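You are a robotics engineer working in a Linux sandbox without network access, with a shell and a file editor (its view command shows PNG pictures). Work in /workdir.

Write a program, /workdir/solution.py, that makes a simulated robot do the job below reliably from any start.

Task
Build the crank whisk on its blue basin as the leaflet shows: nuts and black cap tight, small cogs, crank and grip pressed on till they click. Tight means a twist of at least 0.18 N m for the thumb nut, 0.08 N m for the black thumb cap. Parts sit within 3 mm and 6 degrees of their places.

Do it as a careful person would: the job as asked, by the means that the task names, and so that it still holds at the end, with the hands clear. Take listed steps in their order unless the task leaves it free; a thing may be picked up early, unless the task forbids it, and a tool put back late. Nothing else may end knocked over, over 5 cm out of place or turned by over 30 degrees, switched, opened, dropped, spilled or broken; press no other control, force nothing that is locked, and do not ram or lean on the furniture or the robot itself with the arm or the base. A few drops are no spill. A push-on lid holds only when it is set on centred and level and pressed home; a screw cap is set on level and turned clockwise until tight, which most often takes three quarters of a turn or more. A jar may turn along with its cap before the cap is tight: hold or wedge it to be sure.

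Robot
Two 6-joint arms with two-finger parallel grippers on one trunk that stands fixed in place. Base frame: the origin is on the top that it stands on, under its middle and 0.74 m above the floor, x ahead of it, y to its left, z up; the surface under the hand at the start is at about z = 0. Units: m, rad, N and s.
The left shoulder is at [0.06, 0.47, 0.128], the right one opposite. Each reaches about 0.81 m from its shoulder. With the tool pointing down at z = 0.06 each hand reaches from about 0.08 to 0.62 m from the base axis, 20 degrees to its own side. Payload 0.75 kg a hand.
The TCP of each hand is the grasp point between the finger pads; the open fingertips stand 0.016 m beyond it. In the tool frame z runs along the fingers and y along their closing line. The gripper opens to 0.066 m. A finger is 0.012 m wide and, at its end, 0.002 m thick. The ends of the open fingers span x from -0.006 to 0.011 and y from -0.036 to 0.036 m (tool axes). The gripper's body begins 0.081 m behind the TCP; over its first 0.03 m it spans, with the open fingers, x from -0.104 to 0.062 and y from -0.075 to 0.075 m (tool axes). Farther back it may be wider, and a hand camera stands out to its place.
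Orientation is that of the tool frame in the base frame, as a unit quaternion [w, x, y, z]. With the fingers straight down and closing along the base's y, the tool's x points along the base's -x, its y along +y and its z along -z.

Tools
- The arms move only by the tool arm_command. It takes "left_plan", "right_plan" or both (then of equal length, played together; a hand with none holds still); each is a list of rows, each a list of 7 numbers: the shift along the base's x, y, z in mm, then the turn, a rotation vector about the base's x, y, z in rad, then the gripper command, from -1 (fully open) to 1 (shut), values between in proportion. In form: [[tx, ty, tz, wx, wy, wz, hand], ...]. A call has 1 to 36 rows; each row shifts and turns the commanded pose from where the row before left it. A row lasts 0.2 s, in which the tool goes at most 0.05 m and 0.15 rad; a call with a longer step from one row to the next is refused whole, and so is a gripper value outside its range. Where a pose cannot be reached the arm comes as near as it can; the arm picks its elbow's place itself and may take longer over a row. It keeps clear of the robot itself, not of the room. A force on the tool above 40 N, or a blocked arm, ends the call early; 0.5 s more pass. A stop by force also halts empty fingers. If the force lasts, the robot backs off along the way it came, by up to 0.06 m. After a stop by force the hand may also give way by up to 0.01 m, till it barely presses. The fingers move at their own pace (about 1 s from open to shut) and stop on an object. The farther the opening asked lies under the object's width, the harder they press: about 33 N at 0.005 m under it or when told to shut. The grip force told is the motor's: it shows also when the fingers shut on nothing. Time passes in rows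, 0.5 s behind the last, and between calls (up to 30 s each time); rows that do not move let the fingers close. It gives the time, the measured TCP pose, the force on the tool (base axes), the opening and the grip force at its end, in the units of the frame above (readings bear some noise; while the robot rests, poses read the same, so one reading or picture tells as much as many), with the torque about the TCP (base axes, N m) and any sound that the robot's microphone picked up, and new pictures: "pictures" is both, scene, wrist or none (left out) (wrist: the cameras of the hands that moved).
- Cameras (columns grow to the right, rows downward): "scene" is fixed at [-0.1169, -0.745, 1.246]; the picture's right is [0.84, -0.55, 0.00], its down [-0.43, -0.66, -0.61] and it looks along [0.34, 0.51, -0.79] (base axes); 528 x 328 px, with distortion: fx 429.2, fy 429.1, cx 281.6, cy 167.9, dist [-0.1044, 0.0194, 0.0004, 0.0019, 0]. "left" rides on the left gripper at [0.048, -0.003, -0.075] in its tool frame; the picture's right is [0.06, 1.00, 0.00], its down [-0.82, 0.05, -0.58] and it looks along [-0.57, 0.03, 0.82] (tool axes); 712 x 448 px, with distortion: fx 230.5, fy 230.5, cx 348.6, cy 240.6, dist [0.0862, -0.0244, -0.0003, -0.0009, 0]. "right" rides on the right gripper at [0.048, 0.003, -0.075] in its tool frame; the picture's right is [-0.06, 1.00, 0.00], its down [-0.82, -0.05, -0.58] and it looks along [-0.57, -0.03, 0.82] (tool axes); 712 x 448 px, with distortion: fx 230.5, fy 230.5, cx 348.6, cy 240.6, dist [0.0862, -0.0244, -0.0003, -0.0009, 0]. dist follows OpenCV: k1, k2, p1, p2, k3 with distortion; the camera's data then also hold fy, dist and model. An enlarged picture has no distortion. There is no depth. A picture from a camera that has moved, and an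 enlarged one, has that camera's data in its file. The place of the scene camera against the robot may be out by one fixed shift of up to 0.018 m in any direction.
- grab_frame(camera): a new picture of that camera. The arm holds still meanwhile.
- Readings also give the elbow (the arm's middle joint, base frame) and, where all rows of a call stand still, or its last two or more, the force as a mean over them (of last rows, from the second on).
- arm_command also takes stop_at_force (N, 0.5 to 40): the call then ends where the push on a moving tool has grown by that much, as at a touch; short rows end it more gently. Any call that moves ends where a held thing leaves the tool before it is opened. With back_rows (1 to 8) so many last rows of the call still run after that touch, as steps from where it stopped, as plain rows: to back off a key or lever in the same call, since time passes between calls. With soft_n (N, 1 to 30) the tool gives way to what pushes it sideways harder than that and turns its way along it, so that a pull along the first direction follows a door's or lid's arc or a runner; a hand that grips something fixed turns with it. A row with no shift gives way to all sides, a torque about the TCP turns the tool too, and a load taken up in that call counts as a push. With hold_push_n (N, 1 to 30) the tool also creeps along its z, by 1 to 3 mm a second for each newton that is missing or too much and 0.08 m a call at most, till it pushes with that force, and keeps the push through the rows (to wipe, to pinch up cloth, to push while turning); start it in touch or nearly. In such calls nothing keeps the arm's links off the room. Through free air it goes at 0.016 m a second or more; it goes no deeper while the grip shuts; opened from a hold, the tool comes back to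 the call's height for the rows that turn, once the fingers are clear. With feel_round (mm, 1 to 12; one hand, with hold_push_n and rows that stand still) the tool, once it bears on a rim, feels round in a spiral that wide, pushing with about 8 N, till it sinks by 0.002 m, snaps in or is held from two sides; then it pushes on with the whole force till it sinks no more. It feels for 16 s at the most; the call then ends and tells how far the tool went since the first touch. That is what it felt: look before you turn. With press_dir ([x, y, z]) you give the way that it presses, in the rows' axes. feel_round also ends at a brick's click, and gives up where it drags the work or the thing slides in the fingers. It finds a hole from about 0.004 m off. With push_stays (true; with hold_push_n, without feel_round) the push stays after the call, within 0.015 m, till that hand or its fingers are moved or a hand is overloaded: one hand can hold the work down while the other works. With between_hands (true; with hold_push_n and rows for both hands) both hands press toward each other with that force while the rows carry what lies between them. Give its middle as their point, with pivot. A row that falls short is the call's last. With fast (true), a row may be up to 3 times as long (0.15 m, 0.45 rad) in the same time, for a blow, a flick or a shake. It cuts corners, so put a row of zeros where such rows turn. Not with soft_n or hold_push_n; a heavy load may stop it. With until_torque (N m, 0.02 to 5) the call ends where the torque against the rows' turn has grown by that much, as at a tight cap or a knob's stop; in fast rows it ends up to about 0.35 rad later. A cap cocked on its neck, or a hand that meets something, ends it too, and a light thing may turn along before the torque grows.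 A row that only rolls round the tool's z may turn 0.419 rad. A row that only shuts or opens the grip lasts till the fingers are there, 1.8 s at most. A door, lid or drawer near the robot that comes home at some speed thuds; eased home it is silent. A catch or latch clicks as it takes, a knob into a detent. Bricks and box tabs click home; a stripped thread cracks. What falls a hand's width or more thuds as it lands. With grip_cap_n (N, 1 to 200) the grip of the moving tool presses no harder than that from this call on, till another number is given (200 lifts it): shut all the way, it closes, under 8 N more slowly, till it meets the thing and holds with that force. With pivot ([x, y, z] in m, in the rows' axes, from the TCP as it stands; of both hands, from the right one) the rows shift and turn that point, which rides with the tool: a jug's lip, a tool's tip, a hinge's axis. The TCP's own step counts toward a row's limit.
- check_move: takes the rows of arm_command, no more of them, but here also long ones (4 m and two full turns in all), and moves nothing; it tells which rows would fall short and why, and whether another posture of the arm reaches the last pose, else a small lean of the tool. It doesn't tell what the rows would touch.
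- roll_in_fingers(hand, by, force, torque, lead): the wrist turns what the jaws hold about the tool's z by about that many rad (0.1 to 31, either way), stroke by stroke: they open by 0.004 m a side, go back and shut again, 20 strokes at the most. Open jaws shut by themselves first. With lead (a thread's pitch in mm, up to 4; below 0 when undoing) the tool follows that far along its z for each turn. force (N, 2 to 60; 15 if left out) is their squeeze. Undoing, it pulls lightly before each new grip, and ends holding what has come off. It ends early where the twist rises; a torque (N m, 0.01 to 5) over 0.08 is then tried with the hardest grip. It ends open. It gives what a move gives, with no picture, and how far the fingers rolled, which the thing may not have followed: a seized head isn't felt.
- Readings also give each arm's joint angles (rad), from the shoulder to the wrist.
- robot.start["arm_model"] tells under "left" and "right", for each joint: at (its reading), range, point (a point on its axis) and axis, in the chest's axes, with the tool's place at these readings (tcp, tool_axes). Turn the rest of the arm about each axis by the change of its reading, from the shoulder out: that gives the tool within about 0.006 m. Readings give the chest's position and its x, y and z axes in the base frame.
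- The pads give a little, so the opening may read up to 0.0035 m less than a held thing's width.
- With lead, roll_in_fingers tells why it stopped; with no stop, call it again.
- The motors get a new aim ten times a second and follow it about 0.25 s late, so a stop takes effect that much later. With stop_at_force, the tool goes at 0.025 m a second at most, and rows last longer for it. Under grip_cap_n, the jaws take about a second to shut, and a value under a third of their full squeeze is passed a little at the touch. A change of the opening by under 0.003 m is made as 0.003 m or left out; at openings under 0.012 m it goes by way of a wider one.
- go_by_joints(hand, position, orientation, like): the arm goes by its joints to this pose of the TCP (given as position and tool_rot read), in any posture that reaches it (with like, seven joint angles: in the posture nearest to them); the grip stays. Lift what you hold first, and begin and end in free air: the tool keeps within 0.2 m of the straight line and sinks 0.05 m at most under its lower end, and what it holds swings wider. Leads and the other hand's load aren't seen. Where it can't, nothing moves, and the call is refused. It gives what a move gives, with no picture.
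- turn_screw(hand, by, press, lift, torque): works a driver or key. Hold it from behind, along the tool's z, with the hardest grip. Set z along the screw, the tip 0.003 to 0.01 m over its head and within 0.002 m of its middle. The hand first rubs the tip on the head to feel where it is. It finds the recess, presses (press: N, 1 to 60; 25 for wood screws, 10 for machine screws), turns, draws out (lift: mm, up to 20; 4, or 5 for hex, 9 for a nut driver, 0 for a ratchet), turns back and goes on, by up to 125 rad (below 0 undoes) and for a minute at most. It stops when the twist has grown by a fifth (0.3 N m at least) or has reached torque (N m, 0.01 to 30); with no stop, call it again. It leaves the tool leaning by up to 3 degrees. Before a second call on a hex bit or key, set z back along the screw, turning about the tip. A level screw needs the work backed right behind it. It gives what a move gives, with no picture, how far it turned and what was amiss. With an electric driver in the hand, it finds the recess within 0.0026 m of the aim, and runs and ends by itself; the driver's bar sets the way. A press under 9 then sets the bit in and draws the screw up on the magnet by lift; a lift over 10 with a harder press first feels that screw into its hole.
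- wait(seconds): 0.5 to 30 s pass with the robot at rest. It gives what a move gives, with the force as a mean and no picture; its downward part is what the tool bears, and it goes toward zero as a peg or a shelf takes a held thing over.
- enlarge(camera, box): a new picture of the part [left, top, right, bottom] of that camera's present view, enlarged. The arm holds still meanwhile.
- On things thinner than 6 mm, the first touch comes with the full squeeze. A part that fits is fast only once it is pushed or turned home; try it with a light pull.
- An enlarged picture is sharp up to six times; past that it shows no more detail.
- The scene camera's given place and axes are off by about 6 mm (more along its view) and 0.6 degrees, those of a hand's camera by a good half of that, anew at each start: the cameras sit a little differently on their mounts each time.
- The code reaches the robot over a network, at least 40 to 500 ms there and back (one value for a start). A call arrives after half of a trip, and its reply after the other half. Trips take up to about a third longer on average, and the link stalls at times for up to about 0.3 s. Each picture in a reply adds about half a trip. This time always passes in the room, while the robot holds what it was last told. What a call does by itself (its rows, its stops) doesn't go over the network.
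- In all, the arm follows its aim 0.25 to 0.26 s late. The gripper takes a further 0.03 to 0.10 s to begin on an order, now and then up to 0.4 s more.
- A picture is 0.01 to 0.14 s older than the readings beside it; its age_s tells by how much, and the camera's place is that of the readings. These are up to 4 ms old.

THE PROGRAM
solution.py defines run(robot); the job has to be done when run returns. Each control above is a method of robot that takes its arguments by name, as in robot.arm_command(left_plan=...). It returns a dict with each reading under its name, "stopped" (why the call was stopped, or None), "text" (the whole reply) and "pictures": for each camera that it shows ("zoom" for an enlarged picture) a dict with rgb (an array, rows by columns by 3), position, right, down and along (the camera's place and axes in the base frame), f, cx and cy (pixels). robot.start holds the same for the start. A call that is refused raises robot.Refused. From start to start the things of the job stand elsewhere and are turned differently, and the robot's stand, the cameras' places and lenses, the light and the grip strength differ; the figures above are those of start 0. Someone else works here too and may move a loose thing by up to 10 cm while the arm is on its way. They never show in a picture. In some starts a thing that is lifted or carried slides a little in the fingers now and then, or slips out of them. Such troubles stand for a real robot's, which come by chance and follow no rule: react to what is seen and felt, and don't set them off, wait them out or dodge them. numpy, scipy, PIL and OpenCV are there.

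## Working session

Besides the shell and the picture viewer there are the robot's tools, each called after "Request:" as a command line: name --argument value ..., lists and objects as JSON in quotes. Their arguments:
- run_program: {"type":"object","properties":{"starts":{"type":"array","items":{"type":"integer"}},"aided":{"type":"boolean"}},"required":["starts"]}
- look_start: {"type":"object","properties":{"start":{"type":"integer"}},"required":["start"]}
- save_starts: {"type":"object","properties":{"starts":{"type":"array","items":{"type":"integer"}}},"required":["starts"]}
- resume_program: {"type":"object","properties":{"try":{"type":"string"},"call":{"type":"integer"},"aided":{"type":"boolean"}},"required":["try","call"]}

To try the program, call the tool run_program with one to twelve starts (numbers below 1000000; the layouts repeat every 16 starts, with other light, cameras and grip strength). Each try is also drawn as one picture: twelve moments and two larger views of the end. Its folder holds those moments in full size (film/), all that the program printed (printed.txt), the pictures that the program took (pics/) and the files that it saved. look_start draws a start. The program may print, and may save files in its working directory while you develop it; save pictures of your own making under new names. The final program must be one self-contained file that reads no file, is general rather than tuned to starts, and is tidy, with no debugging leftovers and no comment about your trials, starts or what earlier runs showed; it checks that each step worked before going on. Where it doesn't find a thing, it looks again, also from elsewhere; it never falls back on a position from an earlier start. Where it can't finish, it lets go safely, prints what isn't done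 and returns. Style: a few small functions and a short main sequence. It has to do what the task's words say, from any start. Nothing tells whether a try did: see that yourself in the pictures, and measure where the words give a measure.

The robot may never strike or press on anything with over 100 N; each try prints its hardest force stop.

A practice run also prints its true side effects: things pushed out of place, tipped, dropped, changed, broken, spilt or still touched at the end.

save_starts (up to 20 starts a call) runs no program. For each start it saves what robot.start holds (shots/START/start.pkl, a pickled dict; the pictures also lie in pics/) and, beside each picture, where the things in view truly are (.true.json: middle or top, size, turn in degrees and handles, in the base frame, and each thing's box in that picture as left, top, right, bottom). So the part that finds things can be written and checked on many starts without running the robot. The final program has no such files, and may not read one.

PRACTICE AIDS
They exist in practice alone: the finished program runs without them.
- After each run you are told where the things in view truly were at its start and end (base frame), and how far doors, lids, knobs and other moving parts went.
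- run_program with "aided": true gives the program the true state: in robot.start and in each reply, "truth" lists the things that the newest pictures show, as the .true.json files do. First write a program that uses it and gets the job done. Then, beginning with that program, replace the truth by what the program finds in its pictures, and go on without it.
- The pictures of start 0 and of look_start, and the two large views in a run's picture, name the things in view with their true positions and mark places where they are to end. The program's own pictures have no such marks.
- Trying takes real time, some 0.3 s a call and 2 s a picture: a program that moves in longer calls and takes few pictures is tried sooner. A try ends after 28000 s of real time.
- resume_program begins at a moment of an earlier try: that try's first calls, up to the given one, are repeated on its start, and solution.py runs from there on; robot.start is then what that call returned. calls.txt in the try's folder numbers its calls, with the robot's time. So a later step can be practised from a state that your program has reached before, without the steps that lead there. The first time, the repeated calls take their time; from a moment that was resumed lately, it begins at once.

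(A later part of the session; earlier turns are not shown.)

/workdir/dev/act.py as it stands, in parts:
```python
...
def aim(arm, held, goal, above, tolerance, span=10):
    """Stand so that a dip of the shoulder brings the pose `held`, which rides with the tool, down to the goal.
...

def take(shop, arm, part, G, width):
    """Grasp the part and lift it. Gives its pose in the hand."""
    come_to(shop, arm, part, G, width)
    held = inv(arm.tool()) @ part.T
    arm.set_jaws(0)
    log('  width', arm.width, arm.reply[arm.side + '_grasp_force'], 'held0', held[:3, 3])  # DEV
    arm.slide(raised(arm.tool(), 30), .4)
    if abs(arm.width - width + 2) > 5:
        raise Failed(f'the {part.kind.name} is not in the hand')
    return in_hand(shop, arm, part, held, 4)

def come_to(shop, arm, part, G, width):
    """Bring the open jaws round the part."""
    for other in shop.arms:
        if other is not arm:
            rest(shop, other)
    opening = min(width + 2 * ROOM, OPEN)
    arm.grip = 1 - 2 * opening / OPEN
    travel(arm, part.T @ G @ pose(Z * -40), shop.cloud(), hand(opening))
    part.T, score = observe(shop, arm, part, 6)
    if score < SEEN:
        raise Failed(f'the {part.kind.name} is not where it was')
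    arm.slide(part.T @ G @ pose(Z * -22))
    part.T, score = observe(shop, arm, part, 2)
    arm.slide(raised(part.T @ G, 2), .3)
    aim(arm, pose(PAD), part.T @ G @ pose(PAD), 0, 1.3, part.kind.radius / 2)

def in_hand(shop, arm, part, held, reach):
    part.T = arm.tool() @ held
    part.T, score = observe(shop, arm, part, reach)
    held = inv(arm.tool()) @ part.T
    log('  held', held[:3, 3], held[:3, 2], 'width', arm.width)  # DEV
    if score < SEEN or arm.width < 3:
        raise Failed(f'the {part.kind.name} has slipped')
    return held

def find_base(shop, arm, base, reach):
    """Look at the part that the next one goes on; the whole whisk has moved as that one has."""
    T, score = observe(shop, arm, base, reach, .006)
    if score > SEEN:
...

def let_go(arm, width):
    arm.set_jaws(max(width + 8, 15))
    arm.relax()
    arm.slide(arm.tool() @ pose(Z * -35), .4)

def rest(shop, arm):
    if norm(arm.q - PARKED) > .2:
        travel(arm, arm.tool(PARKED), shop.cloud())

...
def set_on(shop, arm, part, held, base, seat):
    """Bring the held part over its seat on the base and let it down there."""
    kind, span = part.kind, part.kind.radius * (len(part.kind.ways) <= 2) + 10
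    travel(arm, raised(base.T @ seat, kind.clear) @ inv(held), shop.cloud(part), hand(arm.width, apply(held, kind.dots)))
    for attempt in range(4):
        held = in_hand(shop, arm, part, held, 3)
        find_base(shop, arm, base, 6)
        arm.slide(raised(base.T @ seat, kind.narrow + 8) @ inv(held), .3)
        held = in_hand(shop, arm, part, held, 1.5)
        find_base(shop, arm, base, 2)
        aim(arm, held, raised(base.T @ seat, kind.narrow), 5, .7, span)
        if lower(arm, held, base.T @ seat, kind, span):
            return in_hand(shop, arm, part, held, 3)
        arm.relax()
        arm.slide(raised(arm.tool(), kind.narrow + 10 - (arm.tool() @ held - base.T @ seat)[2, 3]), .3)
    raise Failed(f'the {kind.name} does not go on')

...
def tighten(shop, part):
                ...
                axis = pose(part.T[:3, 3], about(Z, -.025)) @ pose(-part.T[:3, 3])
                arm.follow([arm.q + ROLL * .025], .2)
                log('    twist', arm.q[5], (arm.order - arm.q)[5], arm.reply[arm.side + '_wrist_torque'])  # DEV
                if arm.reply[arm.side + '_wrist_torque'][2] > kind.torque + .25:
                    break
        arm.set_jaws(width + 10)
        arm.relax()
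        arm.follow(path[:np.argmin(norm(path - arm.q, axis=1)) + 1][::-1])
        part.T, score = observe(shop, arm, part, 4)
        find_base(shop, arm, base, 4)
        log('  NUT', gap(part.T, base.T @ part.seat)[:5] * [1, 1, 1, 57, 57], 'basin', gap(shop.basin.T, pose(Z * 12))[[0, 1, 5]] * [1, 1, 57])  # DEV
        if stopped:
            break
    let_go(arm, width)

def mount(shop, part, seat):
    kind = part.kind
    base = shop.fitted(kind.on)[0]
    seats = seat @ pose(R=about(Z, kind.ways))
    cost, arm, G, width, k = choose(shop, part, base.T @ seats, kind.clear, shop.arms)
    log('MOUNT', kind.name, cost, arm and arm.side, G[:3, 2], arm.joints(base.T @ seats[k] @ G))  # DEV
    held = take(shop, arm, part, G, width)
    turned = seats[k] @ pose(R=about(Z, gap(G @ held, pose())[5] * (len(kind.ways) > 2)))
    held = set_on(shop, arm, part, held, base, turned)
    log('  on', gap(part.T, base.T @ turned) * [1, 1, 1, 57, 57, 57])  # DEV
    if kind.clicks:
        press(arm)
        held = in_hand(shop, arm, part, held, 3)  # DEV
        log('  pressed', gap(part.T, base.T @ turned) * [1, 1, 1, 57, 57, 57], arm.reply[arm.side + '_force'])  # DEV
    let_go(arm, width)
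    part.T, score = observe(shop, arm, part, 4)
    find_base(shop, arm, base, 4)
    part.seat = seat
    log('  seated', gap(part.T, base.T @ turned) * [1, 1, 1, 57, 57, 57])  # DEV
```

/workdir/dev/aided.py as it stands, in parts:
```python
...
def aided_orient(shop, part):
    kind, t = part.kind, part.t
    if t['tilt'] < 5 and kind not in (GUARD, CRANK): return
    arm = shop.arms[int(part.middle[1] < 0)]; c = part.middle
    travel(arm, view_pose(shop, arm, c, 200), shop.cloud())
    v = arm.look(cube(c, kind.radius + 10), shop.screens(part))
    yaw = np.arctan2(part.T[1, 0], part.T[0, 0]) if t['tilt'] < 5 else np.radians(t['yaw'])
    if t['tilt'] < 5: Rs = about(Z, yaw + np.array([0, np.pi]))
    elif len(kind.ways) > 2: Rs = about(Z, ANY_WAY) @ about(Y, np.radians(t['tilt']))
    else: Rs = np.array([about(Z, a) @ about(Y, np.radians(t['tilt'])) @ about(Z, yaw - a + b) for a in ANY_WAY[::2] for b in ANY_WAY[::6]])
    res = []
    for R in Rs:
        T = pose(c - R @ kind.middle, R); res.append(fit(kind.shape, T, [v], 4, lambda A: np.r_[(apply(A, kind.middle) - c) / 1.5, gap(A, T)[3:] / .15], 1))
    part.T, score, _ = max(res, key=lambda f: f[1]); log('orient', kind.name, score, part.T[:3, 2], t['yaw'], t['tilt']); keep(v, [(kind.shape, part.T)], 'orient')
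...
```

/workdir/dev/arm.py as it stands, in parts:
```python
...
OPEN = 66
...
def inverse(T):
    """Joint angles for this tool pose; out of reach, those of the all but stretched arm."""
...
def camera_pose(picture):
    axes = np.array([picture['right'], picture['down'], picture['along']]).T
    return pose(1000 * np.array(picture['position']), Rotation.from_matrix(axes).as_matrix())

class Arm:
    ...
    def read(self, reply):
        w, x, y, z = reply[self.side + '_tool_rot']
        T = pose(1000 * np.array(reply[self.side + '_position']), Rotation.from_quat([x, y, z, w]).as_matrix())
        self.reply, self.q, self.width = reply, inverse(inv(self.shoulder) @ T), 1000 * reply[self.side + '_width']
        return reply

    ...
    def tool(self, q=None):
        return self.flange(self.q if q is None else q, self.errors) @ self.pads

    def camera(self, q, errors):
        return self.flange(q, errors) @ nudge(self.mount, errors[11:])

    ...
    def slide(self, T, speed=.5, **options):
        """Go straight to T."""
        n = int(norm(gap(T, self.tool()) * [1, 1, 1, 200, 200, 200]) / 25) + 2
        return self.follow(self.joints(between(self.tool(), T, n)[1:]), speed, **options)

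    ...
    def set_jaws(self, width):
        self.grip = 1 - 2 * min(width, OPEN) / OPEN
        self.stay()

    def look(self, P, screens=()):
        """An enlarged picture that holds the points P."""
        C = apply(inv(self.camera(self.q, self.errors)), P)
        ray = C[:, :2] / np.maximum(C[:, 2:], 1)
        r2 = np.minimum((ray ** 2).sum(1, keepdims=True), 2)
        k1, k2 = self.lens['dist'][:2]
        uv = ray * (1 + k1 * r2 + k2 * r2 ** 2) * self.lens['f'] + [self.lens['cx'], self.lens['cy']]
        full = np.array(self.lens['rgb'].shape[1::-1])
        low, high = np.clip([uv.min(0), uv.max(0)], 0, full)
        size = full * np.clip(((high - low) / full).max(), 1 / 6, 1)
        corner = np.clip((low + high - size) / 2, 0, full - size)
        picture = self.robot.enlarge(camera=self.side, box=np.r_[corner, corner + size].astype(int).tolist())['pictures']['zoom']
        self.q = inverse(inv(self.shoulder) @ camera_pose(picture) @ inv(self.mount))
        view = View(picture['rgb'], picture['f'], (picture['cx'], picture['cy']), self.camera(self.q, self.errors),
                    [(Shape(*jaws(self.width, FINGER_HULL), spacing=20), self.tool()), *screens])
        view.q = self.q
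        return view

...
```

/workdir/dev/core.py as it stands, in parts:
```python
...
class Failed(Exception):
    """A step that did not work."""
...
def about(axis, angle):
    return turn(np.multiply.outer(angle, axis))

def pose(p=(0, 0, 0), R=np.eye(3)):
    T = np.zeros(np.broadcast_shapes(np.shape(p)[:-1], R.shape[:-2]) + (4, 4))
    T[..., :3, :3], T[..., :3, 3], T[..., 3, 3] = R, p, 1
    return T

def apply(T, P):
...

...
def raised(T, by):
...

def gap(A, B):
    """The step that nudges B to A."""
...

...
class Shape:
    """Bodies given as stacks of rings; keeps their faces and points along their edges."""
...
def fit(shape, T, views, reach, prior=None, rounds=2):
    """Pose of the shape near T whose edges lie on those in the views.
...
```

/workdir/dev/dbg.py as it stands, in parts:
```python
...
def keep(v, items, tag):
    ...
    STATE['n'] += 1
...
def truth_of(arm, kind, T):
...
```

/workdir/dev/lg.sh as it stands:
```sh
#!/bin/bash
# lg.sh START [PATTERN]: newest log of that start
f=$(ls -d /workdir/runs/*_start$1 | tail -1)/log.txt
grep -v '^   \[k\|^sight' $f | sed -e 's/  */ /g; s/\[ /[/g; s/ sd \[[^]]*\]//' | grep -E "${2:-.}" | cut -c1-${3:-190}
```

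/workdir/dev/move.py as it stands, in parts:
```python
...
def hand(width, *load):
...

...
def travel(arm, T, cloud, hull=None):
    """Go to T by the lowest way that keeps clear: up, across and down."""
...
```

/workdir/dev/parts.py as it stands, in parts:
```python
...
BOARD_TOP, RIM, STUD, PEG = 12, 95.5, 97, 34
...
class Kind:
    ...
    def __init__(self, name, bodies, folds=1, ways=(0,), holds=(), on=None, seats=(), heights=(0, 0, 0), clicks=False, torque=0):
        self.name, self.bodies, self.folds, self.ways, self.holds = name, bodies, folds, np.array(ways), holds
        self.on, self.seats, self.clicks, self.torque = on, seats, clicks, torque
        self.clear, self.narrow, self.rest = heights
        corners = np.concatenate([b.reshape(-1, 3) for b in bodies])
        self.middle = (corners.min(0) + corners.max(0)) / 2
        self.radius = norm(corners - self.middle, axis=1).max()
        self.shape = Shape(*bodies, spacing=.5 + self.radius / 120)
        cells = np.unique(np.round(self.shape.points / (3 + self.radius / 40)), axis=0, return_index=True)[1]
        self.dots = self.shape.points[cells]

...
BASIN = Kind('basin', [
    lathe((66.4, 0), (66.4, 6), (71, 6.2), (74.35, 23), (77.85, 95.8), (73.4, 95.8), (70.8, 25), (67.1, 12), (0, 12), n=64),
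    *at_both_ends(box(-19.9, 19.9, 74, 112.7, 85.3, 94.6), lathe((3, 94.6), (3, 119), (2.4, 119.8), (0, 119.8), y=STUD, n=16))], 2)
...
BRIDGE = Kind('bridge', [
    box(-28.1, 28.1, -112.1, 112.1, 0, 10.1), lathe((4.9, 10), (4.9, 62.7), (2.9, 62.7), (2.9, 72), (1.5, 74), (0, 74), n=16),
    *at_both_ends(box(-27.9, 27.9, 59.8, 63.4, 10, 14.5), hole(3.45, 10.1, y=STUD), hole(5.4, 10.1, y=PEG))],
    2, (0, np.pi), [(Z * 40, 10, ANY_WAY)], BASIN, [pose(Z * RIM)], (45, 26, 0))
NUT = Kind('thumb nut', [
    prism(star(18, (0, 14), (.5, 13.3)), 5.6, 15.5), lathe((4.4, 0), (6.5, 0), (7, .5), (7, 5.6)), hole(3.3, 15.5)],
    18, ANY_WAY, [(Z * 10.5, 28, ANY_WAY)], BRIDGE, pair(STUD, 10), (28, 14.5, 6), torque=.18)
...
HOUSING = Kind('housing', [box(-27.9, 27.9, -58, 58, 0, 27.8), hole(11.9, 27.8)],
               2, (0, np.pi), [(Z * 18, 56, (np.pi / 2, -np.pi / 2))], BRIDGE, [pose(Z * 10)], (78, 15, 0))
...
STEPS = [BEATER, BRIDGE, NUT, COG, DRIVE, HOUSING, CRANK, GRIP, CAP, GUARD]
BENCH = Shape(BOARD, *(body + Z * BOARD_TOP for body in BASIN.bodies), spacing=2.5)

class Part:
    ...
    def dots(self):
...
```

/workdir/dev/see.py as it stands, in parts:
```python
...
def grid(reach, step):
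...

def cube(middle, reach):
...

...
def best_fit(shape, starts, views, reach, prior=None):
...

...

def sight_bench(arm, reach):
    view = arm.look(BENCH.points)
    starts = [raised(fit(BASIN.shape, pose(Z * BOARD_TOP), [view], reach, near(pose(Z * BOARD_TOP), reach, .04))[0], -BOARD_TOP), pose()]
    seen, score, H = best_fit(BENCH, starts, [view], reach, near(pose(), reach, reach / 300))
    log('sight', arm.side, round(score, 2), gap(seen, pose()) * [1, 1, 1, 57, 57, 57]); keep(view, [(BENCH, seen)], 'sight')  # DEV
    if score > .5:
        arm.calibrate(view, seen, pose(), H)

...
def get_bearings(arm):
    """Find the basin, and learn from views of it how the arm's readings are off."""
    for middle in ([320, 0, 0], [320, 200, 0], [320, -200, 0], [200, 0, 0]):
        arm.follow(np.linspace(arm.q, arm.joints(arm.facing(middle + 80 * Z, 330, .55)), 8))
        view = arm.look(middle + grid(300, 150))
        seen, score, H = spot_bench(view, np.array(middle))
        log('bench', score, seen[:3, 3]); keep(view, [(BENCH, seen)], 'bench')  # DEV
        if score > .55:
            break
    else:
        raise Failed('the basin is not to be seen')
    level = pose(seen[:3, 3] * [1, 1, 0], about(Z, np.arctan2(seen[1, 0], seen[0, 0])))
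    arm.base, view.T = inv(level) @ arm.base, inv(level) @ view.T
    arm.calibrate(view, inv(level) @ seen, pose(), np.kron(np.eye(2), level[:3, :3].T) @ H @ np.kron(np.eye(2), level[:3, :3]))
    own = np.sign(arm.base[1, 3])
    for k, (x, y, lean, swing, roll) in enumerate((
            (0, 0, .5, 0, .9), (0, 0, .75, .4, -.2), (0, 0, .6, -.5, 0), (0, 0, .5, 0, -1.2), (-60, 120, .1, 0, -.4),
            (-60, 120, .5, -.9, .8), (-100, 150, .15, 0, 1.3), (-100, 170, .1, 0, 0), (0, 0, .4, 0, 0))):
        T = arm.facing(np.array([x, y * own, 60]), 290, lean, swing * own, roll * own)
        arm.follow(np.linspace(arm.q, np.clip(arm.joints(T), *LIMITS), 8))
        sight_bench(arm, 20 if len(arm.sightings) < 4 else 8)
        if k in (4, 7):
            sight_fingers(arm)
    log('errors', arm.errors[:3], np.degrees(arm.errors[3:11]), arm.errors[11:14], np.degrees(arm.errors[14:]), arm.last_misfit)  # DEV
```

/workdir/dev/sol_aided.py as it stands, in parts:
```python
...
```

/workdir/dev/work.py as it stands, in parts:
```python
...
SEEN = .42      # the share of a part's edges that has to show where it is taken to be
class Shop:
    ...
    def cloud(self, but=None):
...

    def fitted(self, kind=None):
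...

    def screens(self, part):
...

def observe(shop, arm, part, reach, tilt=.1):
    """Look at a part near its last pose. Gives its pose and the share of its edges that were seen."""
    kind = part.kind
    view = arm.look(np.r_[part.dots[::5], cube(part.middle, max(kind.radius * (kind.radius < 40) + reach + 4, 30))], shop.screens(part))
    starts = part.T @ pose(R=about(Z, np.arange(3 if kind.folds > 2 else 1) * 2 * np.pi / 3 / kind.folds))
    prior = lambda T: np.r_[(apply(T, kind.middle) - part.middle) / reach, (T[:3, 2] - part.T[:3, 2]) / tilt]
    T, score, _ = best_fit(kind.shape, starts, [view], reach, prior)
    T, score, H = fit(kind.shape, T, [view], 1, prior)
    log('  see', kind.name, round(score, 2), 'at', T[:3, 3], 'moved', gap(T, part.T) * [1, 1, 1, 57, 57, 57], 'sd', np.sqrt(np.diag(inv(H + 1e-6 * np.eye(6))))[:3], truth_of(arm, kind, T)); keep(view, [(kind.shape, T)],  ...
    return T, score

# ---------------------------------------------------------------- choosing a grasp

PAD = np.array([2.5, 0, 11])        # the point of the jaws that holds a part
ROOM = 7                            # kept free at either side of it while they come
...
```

View /tmp/m.png

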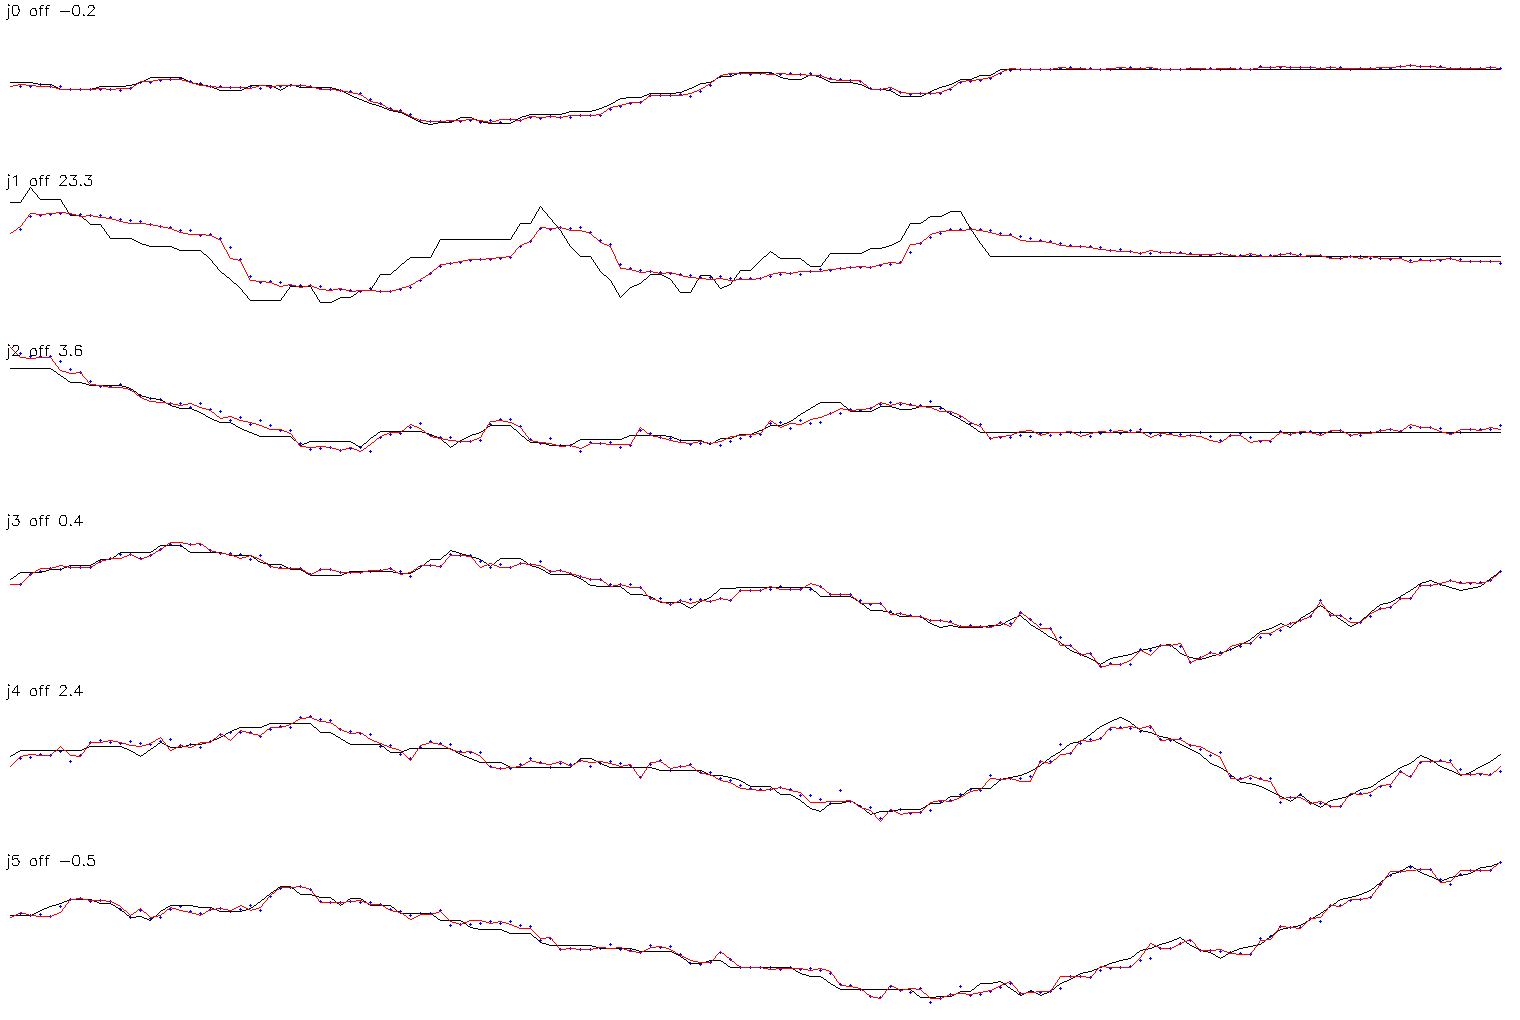

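```bash
cd /workdir
python - <<'E'
import re
def sub(f,a,b):
    s=open(f).read(); assert s.count(a)==1,(f,a,s.count(a)); open(f,'w').write(s.replace(a,b))
sub('dev/arm.py','''        C = apply(inv(self.camera(self.q, self.errors)), P)
''','''        C = apply(inv(self.camera(self.q, self.errors)), P)
''')
sub('dev/arm.py','''        self.q = inverse(inv(self.shoulder) @ camera_pose(picture) @ inv(self.mount))
''','')
sub('dev/arm.py','''    def look(self, P, screens=()):''','''    def settle(self):
        self.read(self.robot.wait(seconds=.5))

    def look(self, P, screens=()):''')
sub('dev/see.py','''def sight_bench(arm, reach):
''','''def sight_bench(arm, reach):
    arm.settle()
''')
sub('dev/see.py','''        view = arm.look(middle + grid(300, 150))''','''        arm.settle()
        view = arm.look(middle + grid(300, 150))''')
sub('dev/aided.py','''    v = arm.look(cube''','''    arm.settle()
    v = arm.look(cube''')
s=open('dev/work.py').read()
i=s.index('def observe'); j=s.index('# ---------------------------------------------------------------- choosing')
s=s[:i]+'''def spin(T, T0):
    """How far T is turned from T0 about its own z."""
    M = T0[:3, :3].T @ T[:3, :3]
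    return np.arctan2(M[1, 0] - M[0, 1], M[0, 0] + M[1, 1])

def observe(shop, arm, part, reach, held=None):
    """Look at a part near its last pose, or in the hand, and note where it is. Tells whether it was seen."""
    kind = part.kind
    arm.settle()
    if held is not None:
        part.T = arm.tool() @ held
    view = arm.look(np.r_[part.dots[::5], cube(part.middle, max(kind.radius * (kind.radius < 40) + reach + 4, 30))], shop.screens(part))
    starts = part.T @ pose(R=about(Z, np.arange(3 if kind.folds > 2 else 1) * 2 * np.pi / 3 / kind.folds))
    prior = lambda T: np.r_[(apply(T, kind.middle) - part.middle) / reach, (T[:3, 2] - part.T[:3, 2]) / .1]
    T = max((best_fit(kind.shape, starts, [view], r, prior) for r in (1, reach)), key=lambda found: found[1])[0]
    T, score, H = fit(kind.shape, T, [view], 1, prior)
    log('  see', kind.name, round(score, 2), 'at', T[:3, 3], 'moved', gap(T, part.T) * [1, 1, 1, 57, 57, 57], 'sd', np.sqrt(np.diag(inv(H + 1e-6 * np.eye(6))))[:3], truth_of(arm, kind, T)); keep(view, [(kind.shape, T)], kind.name.split()[-1])  # DEV
    if score > SEEN:
        part.T = T @ pose(R=about(Z, -spin(T, part.T) * kind.round))
    return score > SEEN

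def observe_whisk(shop, arm, reach):
    """Look at the basin with what is built on it, and move all of that to where it shows."""
    frame, basin = [p for p in shop.fitted() if p.kind in FRAME], shop.basin.T
    shape = Shape(*(apply(inv(basin) @ p.T, body) for p in frame for body in p.kind.bodies), spacing=1.5)
    view = arm.look(apply(basin, shape.points[::20]), [screen for screen in shop.screens(shop.basin) if screen[0] not in [k.shape for k in FRAME]])
    prior = lambda T: np.r_[gap(T, basin)[:2] / reach, (T[2, 3] - BOARD_TOP) / 2, T[:2, 2] / .006]
    T = max((fit(shape, basin, [view], r, prior) for r in (1, reach)), key=lambda found: found[1])[0]
    T, score, H = fit(shape, T, [view], 1, prior)
    log('  see whisk', round(score, 2), 'at', T[:3, 3], 'moved', gap(T, basin) * [1, 1, 1, 57, 57, 57], truth_of(arm, BASIN, T)); keep(view, [(shape, T)], 'whisk')  # DEV
    if score > SEEN:
        level = pose(apply(T, Z * RIM) - Z * RIM, about(Z, spin(T, pose())))
        for part in shop.fitted():
            part.T = level @ inv(basin) @ part.T
    return score > SEEN

'''+s[j:]
open('dev/work.py','w').write(s)
sub('dev/parts.py','''        self.clear, self.narrow, self.rest = heights
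''','''        self.clear, self.narrow, self.rest = heights
        self.round = len(ways) > 2
''')
sub('dev/parts.py','''BENCH = Shape''','''FRAME = [BASIN, BRIDGE, HOUSING]
BENCH = Shape''')
sub('dev/parts.py','(45, 26, 0)','(48, 28.5, 0)')
s=open('dev/act.py').read()
i=s.index('def take('); j=s.index('def let_go')
s=s[:i]+'''def take(shop, arm, part, G, width):
    """Grasp the part and lift it. Gives its pose in the hand."""
    come_to(shop, arm, part, G, width)
    held = inv(arm.tool()) @ part.T
    arm.set_jaws(0)
    log('  width', arm.width, arm.reply[arm.side + '_grasp_force'], 'held0', held[:3, 3])  # DEV
    arm.slide(raised(arm.tool(), 30), .4)
    if abs(arm.width - width + 2) > 5:
        raise Failed(f'the {part.kind.name} is not in the hand')
    return in_hand(shop, arm, part, held, 4)

def come_to(shop, arm, part, G, width):
    """Bring the open jaws round the part."""
    for other in shop.arms:
        if other is not arm:
            rest(shop, other)
    opening = min(width + 2 * ROOM, OPEN)
    arm.grip = 1 - 2 * opening / OPEN
    travel(arm, part.T @ G @ pose(Z * -40), shop.cloud(), hand(opening))
    if not observe(shop, arm, part, 6):
        raise Failed(f'the {part.kind.name} is not where it was')
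    arm.slide(part.T @ G @ pose(Z * -22))
    observe(shop, arm, part, 2)
    arm.slide(raised(part.T @ G, 2), .3)
    aim(arm, pose(PAD), part.T @ G @ pose(PAD), 0, 1.3, part.kind.radius / 2)

def in_hand(shop, arm, part, held, reach):
    if arm.width < 3 or not observe(shop, arm, part, reach, held):
        raise Failed(f'the {part.kind.name} has slipped')
    held = inv(arm.tool()) @ part.T
    log('  held', held[:3, 3], held[:3, 2], 'width', arm.width)  # DEV
    return held

def find_base(shop, arm, base, reach):
    """Look at what the next part goes on."""
    if not observe_whisk(shop, arm, reach) or base.kind not in FRAME and not observe(shop, arm, base, reach):
        raise Failed('the whisk is not where it was')

'''+s[j:]
s=s.replace("kind, span = part.kind, part.kind.radius * (len(part.kind.ways) <= 2) + 10","kind, span = part.kind, part.kind.radius * (not part.kind.round) + 10")
s=s.replace("""        part.T, score = observe(shop, arm, part, 4)
        find_base(shop, arm, base, 4)
        log('  NUT'""","""        observe(shop, arm, part, 4)
        find_base(shop, arm, base, 4)
        log('  NUT'""")
s=s.replace("""    part.T, score = observe(shop, arm, part, 4)
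    find_base(shop, arm, base, 4)
    part.seat = seat
    log('  seated', gap(part.T, base.T @ turned) * [1, 1, 1, 57, 57, 57])  # DEV
""","""    observe(shop, arm, part, 4)
    find_base(shop, arm, base, 4)
    log('  seated', gap(part.T, base.T @ turned) * [1, 1, 1, 57, 57, 57])  # DEV
    part.seat, part.T = seat, raised(base.T @ turned, gap(part.T, base.T @ turned)[2] * bool(kind.torque))
""")
s=s.replace("gap(G @ held, pose())[5] * (len(kind.ways) > 2)","spin(G @ held, pose()) * kind.round")
open('dev/act.py','w').write(s)
E
cp dev/sol_aided.py solution.py; grep -n "len(kind.ways)\|score" dev/act.py
```

```text
(no output)
```

Request:
run_program --starts '[0,27]' --aided true

```text
start 0: the program crashed; ended at 208 s after 196 calls; force stops 0; side effects: cw bridge is still touched; picture: runs/026_start0/film.png
truly, at the start (base frame, m): eared whisking basin middle [0.345, 0.0, 0.072], turned -90.0 degrees; whisk bridge middle [0.335, 0.3, 0.061], turned -90.0 degrees; wire beater middle [0.504, 0.146, 0.068], turned 80.0 degrees; wire beater middle [0.473, 0.341, 0.068], turned 51.0 degrees; splash guard middle [0.457, -0.225, 0.027], turned -90.0 degrees; splash guard middle [0.198, -0.125, 0.027], turned -83.0 degrees; drive cog middle [0.384, -0.298, 0.038], turned -108.0 degrees; cog housing middle [0.459, -0.434, 0.026], turned 110.0 degrees; small cog middle [0.204, -0.021, 0.022], turned -89.0 degrees; thumb nut middle [0.267, 0.169, 0.02], turned -70.0 degrees; small cog middle [0.47, -0.334, 0.022], turned 143.0 degrees; thumb nut middle [0.215, 0.165, 0.02], turned -175.0 degrees; crank arm middle [0.223, -0.302, 0.027], turned 152.0 degrees; black thumb cap middle [0.236, 0.236, 0.021], turned -98.0 degrees; crank grip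 middle [0.309, -0.412, 0.025], turned 77.0 degrees; whisk board middle [0.345, 0.0, 0.016], turned -90.0 degrees
truly, at the end (base frame, m): eared whisking basin middle [0.345, 0.0, 0.072], turned -90.0 degrees; whisk bridge middle [0.346, -0.001, 0.188], turned -90.0 degrees; wire beater middle [0.345, 0.034, 0.08], turned 59.0 degrees; wire beater middle [0.345, -0.034, 0.08], turned -2.0 degrees; splash guard middle [0.457, -0.225, 0.027], turned -90.0 degrees; splash guard middle [0.198, -0.125, 0.027], turned -83.0 degrees; drive cog middle [0.384, -0.298, 0.038], turned -108.0 degrees; cog housing middle [0.459, -0.434, 0.026], turned 110.0 degrees; small cog middle [0.204, -0.021, 0.022], turned -89.0 degrees; thumb nut middle [0.267, 0.169, 0.02], turned -70.0 degrees; small cog middle [0.47, -0.334, 0.022], turned 143.0 degrees; thumb nut middle [0.215, 0.165, 0.02], turned -175.0 degrees; crank arm middle [0.223, -0.302, 0.027], turned 152.0 degrees; black thumb cap middle [0.236, 0.236, 0.021], turned -98.0 degrees; crank grip middle [0.302, -0.41, 0.024], turned 155.0 degrees; whisk board middle [0.345, 0.0, 0.016], turned -90.0 degrees
Traceback (most recent call last):
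  File "solution.py", line 9, in run
    mount(shop, part, seat)
    ~~~~~^^^^^^^^^^^^^^^^^^
  File "/workdir/dev/act.py", line 191, in mount
    held = set_on(shop, arm, part, held, base, turned)
  File "/workdir/dev/act.py", line 122, in set_on
    find_base(shop, arm, base, 6)
    ~~~~~~~~~^^^^^^^^^^^^^^^^^^^^
  File "/workdir/dev/act.py", line 84, in find_base
    raise Failed('the whisk is not where it was')
core.Failed: the whisk is not where it was

start 27: the program crashed; ended at 906 s after 625 calls; force stops 0; side effects: cw pinion1 is still touched; picture: runs/026_start27/film.png
truly, at the start (base frame, m): eared whisking basin middle [0.345, 0.0, 0.072], turned -90.0 degrees; whisk bridge middle [0.335, 0.3, 0.061], turned -90.0 degrees; wire beater middle [0.508, 0.133, 0.068], turned 120.0 degrees; wire beater middle [0.419, 0.278, 0.068], turned -122.0 degrees; splash guard middle [0.457, -0.225, 0.027], turned -90.0 degrees; splash guard middle [0.367, -0.225, 0.027], turned -90.0 degrees; drive cog middle [0.239, -0.16, 0.038], turned 132.0 degrees; cog housing middle [0.303, -0.39, 0.026], turned 68.0 degrees; small cog middle [0.239, -0.015, 0.022], turned -180.0 degrees; thumb nut middle [0.223, 0.077, 0.02], turned 79.0 degrees; small cog middle [0.191, -0.024, 0.022], turned 15.0 degrees; thumb nut middle [0.193, 0.188, 0.02], turned 57.0 degrees; crank arm middle [0.183, -0.24, 0.027], turned -97.0 degrees; black thumb cap middle [0.314, 0.158, 0.021], turned -67.0 degrees; crank grip middle [0.397, -0.415, 0.025], turned 21.0 degrees; whisk board middle [0.345, 0.0, 0.016], turned -90.0 degrees
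truly, at the end (base frame, m): eared whisking basin middle [0.346, 0.004, 0.072], turned -84.0 degrees; whisk bridge middle [0.347, 0.003, 0.144], turned -85.0 degrees; wire beater middle [0.343, 0.038, 0.08], turned 88.0 degrees; wire beater middle [0.35, -0.03, 0.08], turned -161.0 degrees; splash guard middle [0.457, -0.225, 0.027], turned -90.0 degrees; splash guard middle [0.367, -0.225, 0.027], turned -90.0 degrees; drive cog middle [0.239, -0.16, 0.038], turned 132.0 degrees; cog housing middle [0.303, -0.39, 0.026], turned 68.0 degrees; small cog middle [0.343, 0.038, 0.128], turned 141.0 degrees; thumb nut middle [0.337, 0.1, 0.125], turned 25.0 degrees; small cog middle [0.192, -0.023, 0.051], turned 29.0 degrees; crank arm middle [0.183, -0.24, 0.027], turned -97.0 degrees; black thumb cap middle [0.314, 0.158, 0.021], turned -67.0 degrees; crank grip middle [0.394, -0.408, 0.024], turned 99.0 degrees; whisk board middle [0.345, 0.0, 0.016], turned -90.0 degrees
Traceback (most recent call last):
  File "solution.py", line 9, in run
    mount(shop, part, seat)
    ~~~~~^^^^^^^^^^^^^^^^^^
  File "/workdir/dev/act.py", line 189, in mount
    held = take(shop, arm, part, G, width)
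  File "/workdir/dev/act.py", line 56, in take
    raise Failed(f'the {part.kind.name} is not in the hand')
core.Failed: the small cog is not in the hand
```

```bash
cd /workdir
dev/lg.sh 0 'see whisk|errors' 170; dev/lg.sh 27 'errors|MOUNT|aim|lower|CK|>>| on |seated|pressed|width.*held0' 150 | cut -c1-150 | head -70
```

```text
errors [14.67 -26.77 2.54] [-0.11 0.06 1.21 -0.07 0.14 0.92 -1.88 1.47] [0.03 2.68 1.39] [-0.41 -0.07 0.3 ] [0.36 0.55 0.42 0.45 0.44 0.17 0.37 0.46 0.31 0.37 0.34 0.32]
errors [14.08 12.07 1.75] [-0.1 0.67 -1.51 -0.36 -0.23 0.14 0.33 -1.93] [-1.58 -6.01 1.01] [-0.59 -0.43 0.46] [0.33 0.42 0.38 0.47 0.53 0.49 0.74 0.38 0.51 0.32 0.74 0.18
 see whisk 0.66 at [0.48 -0.64 11.5 ] moved [0.48 -0.64 -0.5 -0.41 -0.33 0.09] | err [0.13 -0.22 -0.6 ] tilt 0.5/0 yaw -90.0
 see whisk 0.62 at [-0.41 -0.17 12.04] moved [-0.33 -0.21 0.54 -0.15 0.09 0.02] | err [-0.31 -0.02 -0.06] tilt 0.2/0 yaw -90.0
 see whisk 0.63 at [-0.62 -0.26 11.6 ] moved [-0.37 -0.34 -0.44 -0.13 0.08 0. ] | err [-0.54 -0.12 -0.5 ] tilt 0.2/0 yaw -90.0
 see whisk 0.75 at [0.01 -0.18 11.75] moved [0.5 -0.14 0.15 0.05 -0.14 -0.18] | err [-0.14 -0.23 -0.35] tilt 0.1/0 yaw -90.0
 see whisk 0.7 at [0.06 -0.28 11.92] moved [0.29 -0.03 0.18 -0.03 -0.15 0.04] | err [-0.09 -0.25 -0.18] tilt 0.1/0 yaw -90.0
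 see whisk 0.69 at [-0.18 -0.26 11.82] moved [-0.01 -0.02 -0.1 -0.04 -0.24 -0.11] | err [-0.44 -0.22 -0.28] tilt 0.2/0 yaw -90.0
 see whisk 0.39 at [0.1 -0.57 11.55] moved [0.69 -0.38 -0.27 0.02 -0.17 0.19] | err [-0.07 -0.59 -0.55] tilt 0.2/0 yaw -90.0
errors [18.21 -9.79 2.56] [-0.22 0.06 2.7 -0.17 0.39 -0.71 1.1 3.14] [-6.64 -0.48 8.5 ] [0.01 -0.18 -0.18] [0.24 0.43 0.35 0.41 0.48 0.48 0.63 0.43 0.
errors [2.86 -27.27 1.54] [0.28 -0.08 -0.36 0.07 0.08 1.01 3.04 0.14] [-1.58 1.89 2.19] [-0.45 0.29 -0.14] [0.32 0.48 0.55 0.26 0.68 0.37 0.69 0.45 0.
== CK begun call 97 t 122.0
MOUNT beater 0.177 left [-0.11 -0.07 -0.99] [-1. 0.48 1.25 -0.03 1.22 0.04]
 aim 2 [0 0 0] 1.282 above -1.536
 width 8.9 33.3 held0 [11.28 0.13 93.01]
 aim 2 [0 0 0] 0.631 above 6.405
 lower 0 [-0.77 1.81 14.81 1.11 0.18 0. ] lead [1. -8. -12. 2. 5. -5.]
 lower 0 [0.11 0.1 6.33 0.78 0.11 0.32] lead [0. -7. -1. 4. -8. -0.]
 lower 0 [0.76 -0.67 0.51 0.72 0.01 0.31] lead [0. -8. 5. 3. -12. 0.]
 on [0.19 -0.17 0.91 1.09 0.49 0.31]
 seated [0.35 -0.17 1.31 -0.05 0.06 0.35]
== CK done beater call 137 t 172.9
MOUNT beater 0.972 left [-0.1 0.37 -0.92] [-1.07 0.51 1.25 -0.01 0.93 -0.03]
 aim 2 [0 0 0] 1.474 above -1.292
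 width 8.9 32.9 held0 [31.88 0.22 88.33]
 aim 5 [0 0 0] 0.522 above 5.886
 lower 0 [-0.3 2.28 16.61 0.54 0.23 0.14] lead [1. -5. -13. -0. 1. -5.]
 lower 0 [0.43 1.01 7.7 0.48 0.14 0.13] lead [2. -6. 0. -2. -8. -4.]
 lower 0 [0.93 -0.03 0.58 0.33 0.1 0.1 ] lead [1. -7. 6. -0. -11. -5.]
 on [0.84 -0.39 1.07 0.09 0.15 0.09]
 seated [0.68 -0.22 1.49 -0.06 -0. -0.69]
== CK done beater call 178 t 215.0
MOUNT bridge 0.461 left [0.13 -0.22 -0.97] [-1.03 0.48 1.14 -0.03 1.2 0.01]
 aim 1 [0 0 0] 0.719 above 0.35
 width 9.2 33.2 held0 [13.66 0.29 49.78]
 aim 1 [0 0 0] 0.264 above 5.381
 lower 0 [-1.74 0.65 25.01 0.09 0.34 -0.25] lead [-1. -4. -10. -2. 2. -0.]
 lower 0 [-1.29 0.4 13.8 0.08 0.34 -0.29] lead [-2. -6. -5. -2. -1. -2.]
 lower 0 [0.11 0.14 10.58 -0.42 -0.42 0.31] lead [1. 6. 3. 2. 6. -5.]
 lower 0 [-0.15 -2.56 7.54 -1.59 -0.98 -0.53] lead [1. 21. 3. 9. 22. -9.]
 lower 1 [-0.69 -2.48 6.81 -1.75 -1.42 -0.13] lead [6. 30. 13. 3. 18. -8.]
 lower 2 [-0.85 -2.14 6.45 -1.5 -1.42 0.05] lead [7. 35. 16. -2. 19. -6.]
 lower 3 [-1.11 -0.91 5.31 -1.16 -1.36 -0.29] lead [7. 41. 15. 5. 21. -12.]
 lower 4 [-0.24 -0.13 3.36 -0.87 -1.53 -0.25] lead [7. 46. 13. 5. 24. -11.]
 aim 2 [0 0 0] 0.427 above 5.384
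 lower 0 [0.45 0.53 25.31 0.03 0.86 0.31] lead [-1. -7. -4. 3. -5. -5.]
 lower 0 [1.98 -1.73 17.3 -0.52 0.37 0.09] lead [-1. -5. 4. 3. -1. 1.]
 lower 0 [-0.06 -0.37 3.97 -0.18 0.7 -0.07] lead [-0. -4. -0. 6. -6. -1.]
 lower 0 [-0.18 -0.56 0.67 -0.18 0.7 -0.08] lead [0. -4. 4. 6. -12. -2.]
 on [-0.25 -0.89 0.31 -0.29 0.79 1.5 ]
 seated [0.43 -0.77 0.68 -0.07 0.03 0.06]
== CK done bridge call 241 t 294.6
MOUNT thumb nut 0.248 left [0. 0. -1.] [-0.93 0.38 1.34 -0.02 1.36 0.39]
 aim 1 [0 0 0] 0.763 above -1.354
 width 25.2 33.2 held0 [2.43 0.53 20.15]
 aim 7 [0 0 0] 0.989 above 4.315
 lower 0 [-0.97 -1.52 5.28 0.43 1.24 -0.09] lead [1. -9. -3. 7. 1. -10.]
 on [-0.91 -0.97 5.46 3.53 1.66 -0.12]
 seated [-0.7 0.45 5.49 -0.05 -0.04 0.21]
== CK done thumb nut call 283 t 344.6
MOUNT thumb nut 3.29 left [0.35 0.35 -0.87] [-1.03 0.67 0.96 -0.32 1.02 -2.51]
 aim 0 [0 0 0] 0.74 above 3.329
 width 27.0 33.0 held0 [-2.71 -0.64 23.93]
 aim 2 [0 0 0] 0.05 above 6.294
 lower 0 [0.71 0.16 10.52 0.38 0.1 0.19] lead [0. -8. -9. -4. -1. -1.]
 lower 0 [0.9 -0.03 6.34 0.56 0.28 0.21] lead [-0. -14. 6. -5. -15. 4.]
 on [0.72 0.26 5.19 -0.06 0.13 0.09]
 seated [-0.34 0.04 4.65 -2.93 0.97 -0.33]
== CK done thumb nut call 318 t 382.7
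 aim 1 [0 0 0] 0.555 above -2.556
 aim 3 [0 0 0] 0.536 above 0.815
 aim 5 [0 0 0] 0.536 above 0.853
 aim 2 [0 0 0] 0.646 above -0.033
 aim 7 [0 0 0] 1.246 above -2.654
 aim 3 [0 0 0] 0.958 above 1.173
 aim 5 [0 0 0] 0.252 above 0.768
 aim 3 [0 0 0] 0.413 above 3.317
 aim 3 [0 0 0] 1.053 above 0.518
 >> 589.5 stopped in row 29 (left hand): the torque grew by the amount asked; the commanded pose is now the measured one
```

```bash
cd /workdir && dev/lg.sh 27 'TIGHTEN|stroke|twist|NUT|>>|CK tight' 150; dev/lg.sh 27 '.' 190 | awk '/MOUNT small cog/{c++} c>=1' | grep -v relax | cut -c1-170
```

```text
TIGHTEN left 41 [0. 0. -1.]
 stroke 0 2.488 25.9 [0.3 -1.07 5.43 5.33 -0.48 -10.02] [0.23, 0.17, 0.05]
 NUT [-2.17 2.12 4.43 -0.22 0.34] basin [1.02 0.52 -0.36]
 stroke 1 2.491 25.2 [-1.47 0.75 0.94 -0.67 5.09 -0.67] [-0.38, -0.29, 0.08]
 NUT [-2.9 1.74 3.54 -0.2 0.23] basin [0.3 1.32 0.16]
 stroke 2 2.489 25.2 [-1.63 0.98 1.07 -4.31 2.19 -3.25] [-0.01, -0.05, 0.04]
 NUT [-3.24 1.99 3.14 -0.19 0.15] basin [0.06 2.34 1.18]
 stroke 3 2.494 25.2 [1.22 0.21 1.94 -3.56 1.84 -2.72] [0.15, 0.14, 0.07]
 NUT [-4.32 2.14 2.27 -0.26 0.38] basin [-0.4 3.66 2.6 ]
 stroke 4 2.488 26.6 [0.4 -0.98 3.57 -1.2 -3.11 -2.85] [-0.44, -0.35, 0.04]
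 NUT [-2.69 1.78 1.03 -0.36 0.13] basin [-0.56 4.51 3.35]
 stroke 5 2.48 26.6 [-1.99 -0.56 3.83 -0.24 -1.34 -4.87] [0.26, 0.21, 0.07]
 NUT [-2.37 1.24 0.81 -0.3 0.22] basin [-0.84 4.89 3.84]
 stroke 6 2.474 25.2 [-0.48 -0.45 2.36 -5.17 -0.36 -5.59] [-0.19, -0.01, 0.06]
 NUT [-2.17 1.41 -0.21 -0.28 0.32] basin [-1.03 5.43 4.25]
 >> 589.5 stopped in row 29 (left hand): the torque grew by the amount asked; the commanded pose is now the measured one
 stroke 7 1.314 25.2 [-5.57 -0.19 0.99 -4.44 0.58 -1163.77] [0.0, -0.05, -0.37]
 twist 1.316 0.028 [0.43, 0.18, 0.36]
 twist 1.337 0.032 [0.41, 0.15, 0.41]
 twist 1.365 0.029 [0.41, 0.14, 0.46]
 NUT [-4.42 1.94 -0.79 -0.3 0.24] basin [-2.02 6.73 5.47]
== CK tight thumb nut call 445 t 608.5
TIGHTEN right 41 [0. 0. -1.]
 stroke 0 2.443 25.5 [3.79 1.32 0.18 1.22 2.73 -1.86] [-0.16, 0.21, 0.07]
 NUT [-0.25 -0.97 4.39 0.18 0.47] basin [-2.23 5.54 5.52]
 stroke 1 2.441 25.2 [0.52 0.31 1.75 -3.32 1.46 0.21] [0.21, -0.14, 0.06]
 NUT [-0.83 -0.23 4.4 0.32 0.31] basin [-2.04 4.71 5.11]
 stroke 2 2.438 26.6 [-0.34 1.7 -0.13 -2.24 4.28 -0.18] [0.25, 0.0, 0.07]
 NUT [-1.27 -0.1 2.44 0.37 0.27] basin [-2.06 3.93 4.58]
 stroke 3 2.441 26.6 [0.2 -0.05 2.75 -0.3 -1.86 -4.46] [-0.31, 0.03, 0.08]
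 NUT [-0.43 0.42 1.87 0.41 0.35] basin [-1.88 3.68 4.39]
 stroke 4 2.442 25.2 [0.34 -0.82 3.36 0.61 -4.24 -2.49] [-0.26, 0.24, 0.06]
 NUT [-0.16 0.8 1.21 0.36 0.18] basin [-1.73 3.8 4.39]
 stroke 5 2.433 25.2 [3.92 -1.47 4.53 3.08 -8.62 -7.79] [-0.15, 0.14, 0.04]
 NUT [1.14 -0.58 0.41 4.76 -0.02] basin [-0.13 2.49 3.93]
 stroke 6 2.425 27.0 [2.32 -1.02 5.09 -1.72 -9.52 -7.6 ] [-0.3, 0.2, 0.06]
 NUT [1.67 0.46 0.2 5.1 -0.23] basin [0.52 2.02 4.36]
 >> 821.9 stopped in row 25 (right hand): the torque grew by the amount asked; the commanded pose is now the measured one
 stroke 7 0.722 25.2 [3.15 -2.13 4.86 -0.72 8.87 -1711.85] [-0.33, 0.14, -0.16]
 twist 0.718 0.035 [0.15, -0.23, 0.44]
 NUT [3.52 1.19 -0.8 4.88 -0. ] basin [1.78 2.18 5.49]
== CK tight thumb nut call 570 t 838.2
 >> 879.9 heard: snap
 >> 883.9 left hand out of reach, approached as far as the arm can: row 1 (row 1: the arm can't take that pose from this posture; short by 0.0 m and 0
MOUNT small cog 3.029 left [-0.13 0. -0.99] [-1. 0.46 1.19 -0.01 1.3 -0.06]
 travel [-75.25 -469. 318.37] spare 5.0 top 318.371
 travel [-110.18 -15. 79.89] spare 2.807 top 313.759
 see small cog 0.75 at [-106.03 -15.28 12.54] moved [-0.03 -0.28 0.54 -0.07 -0.23 8.03] | err [-0.07 -0.27 0.54] tilt 0.2/0 yaw -180.0
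 see small cog 0.75 at [-106.04 -15.12 12.87] moved [-0. 0.16 0.33 -0.03 0.06 8.14] | err [-0.07 -0.11 0.87] tilt 0.2/0 yaw -180.0
 aim 2 [0 0 0] 0.76 above -2.172
 width 16.6 33.0 held0 [3.57 -0.34 25.82]
 see small cog 0.75 at [-105.23 -13.17 41.61] moved [0.75 1.44 -3.05 2.28 -0.81 3.85] | err [0.61 -0.57 0.6 ] tilt 2.4/2 yaw -158.0
 held [3.24 1.11 28.94] [-0.12 -0.04 -0.99] width 16.6
 travel [-1.53 36.22 180.05] spare 2.64 top 220.723
 see small cog 0.74 at [-1.04 37.05 151.05] moved [-0.01 0.02 0.05 -0.04 0.09 3.9 ] | err [-0.11 0.05 0.05] tilt 0.4/0 yaw 147.0
 held [3.25 1.11 28.89] [-0.12 -0.04 -0.99] width 16.6
 see whisk 0.63 at [1.28 3.7 11.95] moved [-0.5 1.53 -0.96 0.1 0.05 -0.47] | err [0.33 -0.41 -0.15] tilt 0.1/0 yaw -84.0
 see small cog 0.73 at [-1.35 37.07 145.23] moved [-0.02 -0. 0.01 -0.02 0.08 3.88] | err [-0.31 -0.86 0.23] tilt 0.5/0 yaw 147.0
 held [3.26 1.09 28.88] [-0.12 -0.04 -0.99] width 16.6
 see whisk 0.63 at [1.28 3.74 11.83] moved [-0.09 0.21 -0.12 0.1 0.04 0.03] | err [0.32 -0.37 -0.27] tilt 0.1/0 yaw -84.0
 aim 2 [0 0 0] 0.705 above 2.648
 lower 0 [-0.69 0.22 11.31 -0.05 0.71 -0.01] lead [3. -5. -10. 3. 6. 2.]
 lower 0 [-0.16 0.11 6.09 -0.11 0.62 0.08] lead [3. -4. -5. 2. 1. 3.]
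 see small cog 0.72 at [-1.82 37.51 123.54] moved [-0.03 0. 0.01 0.01 0.12 3.88] | err [0.3 -0.49 0.54] tilt 0.7/1 yaw 147.0
 held [3.28 1.07 28.87] [-0.12 -0.04 -0.99] width 16.6
 on [-0.15 0.07 5.71 -0.04 0.68 0.09]
 >> 879.9 heard: snap
 see small cog 0.71 at [-0.48 35.16 117.56] moved [-0.8 0.95 0.68 2.84 2.58 3.72] | err [-0.21 -0.85 -0.44] tilt 1.5/2 yaw 147.0
 held [4.38 0.92 28. ] [-0.18 -0.03 -0.98] width 16.6
 pressed [1.19 -2.27 -0.26 0.08 1.51 -0.24] [2.3, -3.5, 34.8]
 >> 883.9 left hand out of reach, approached as far as the arm can: row 1 (row 1: the arm can't take that pose from this posture; short by 0.0 m and 0.07 rad)
 see small cog 0.69 at [-2.05 36.98 118.21] moved [-1.58 1.82 0.65 -0.01 -1.72 -1.89] | err [-0.09 -1.04 0.21] tilt 0.2/0 yaw 141.0
 see whisk 0.65 at [1.01 3.56 11.9 ] moved [-0.33 -0.01 0.07 0.08 0.07 -0.01] | err [0.09 -0.52 -0.2 ] tilt 0.1/0 yaw -84.0
 seated [-0.19 -0.32 0.31 0.1 -0.22 -0.24]
== CK done small cog call 612 t 889.2
MOUNT small cog 2.531 right [0. 0.13 -0.99] [0.98 0.51 1.12 0.03 1.36 -0.21]
 travel [-74.2 469.44 317.87] spare 5.0 top 317.872
 travel [-152.92 -28.04 79.89] spare 5.0 top 314.956
 see small cog 0.77 at [-154.99 -24.03 13.32] moved [-0.99 -0.03 1.32 0.54 0.1 7.9 ] | err [-0.96 -0.12 1.32] tilt 0.6/0 yaw 15.0
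 see small cog 0.76 at [-154.78 -24.09 13.43] moved [0.21 -0.07 0.11 0.07 -0.13 7.86] | err [-0.76 -0.2 1.43] tilt 0.6/0 yaw 15.0
 aim 1 [0 0 0] 0.91 above -0.396
 width 24.4 33.1 held0 [5.43 0.24 27.35]
```

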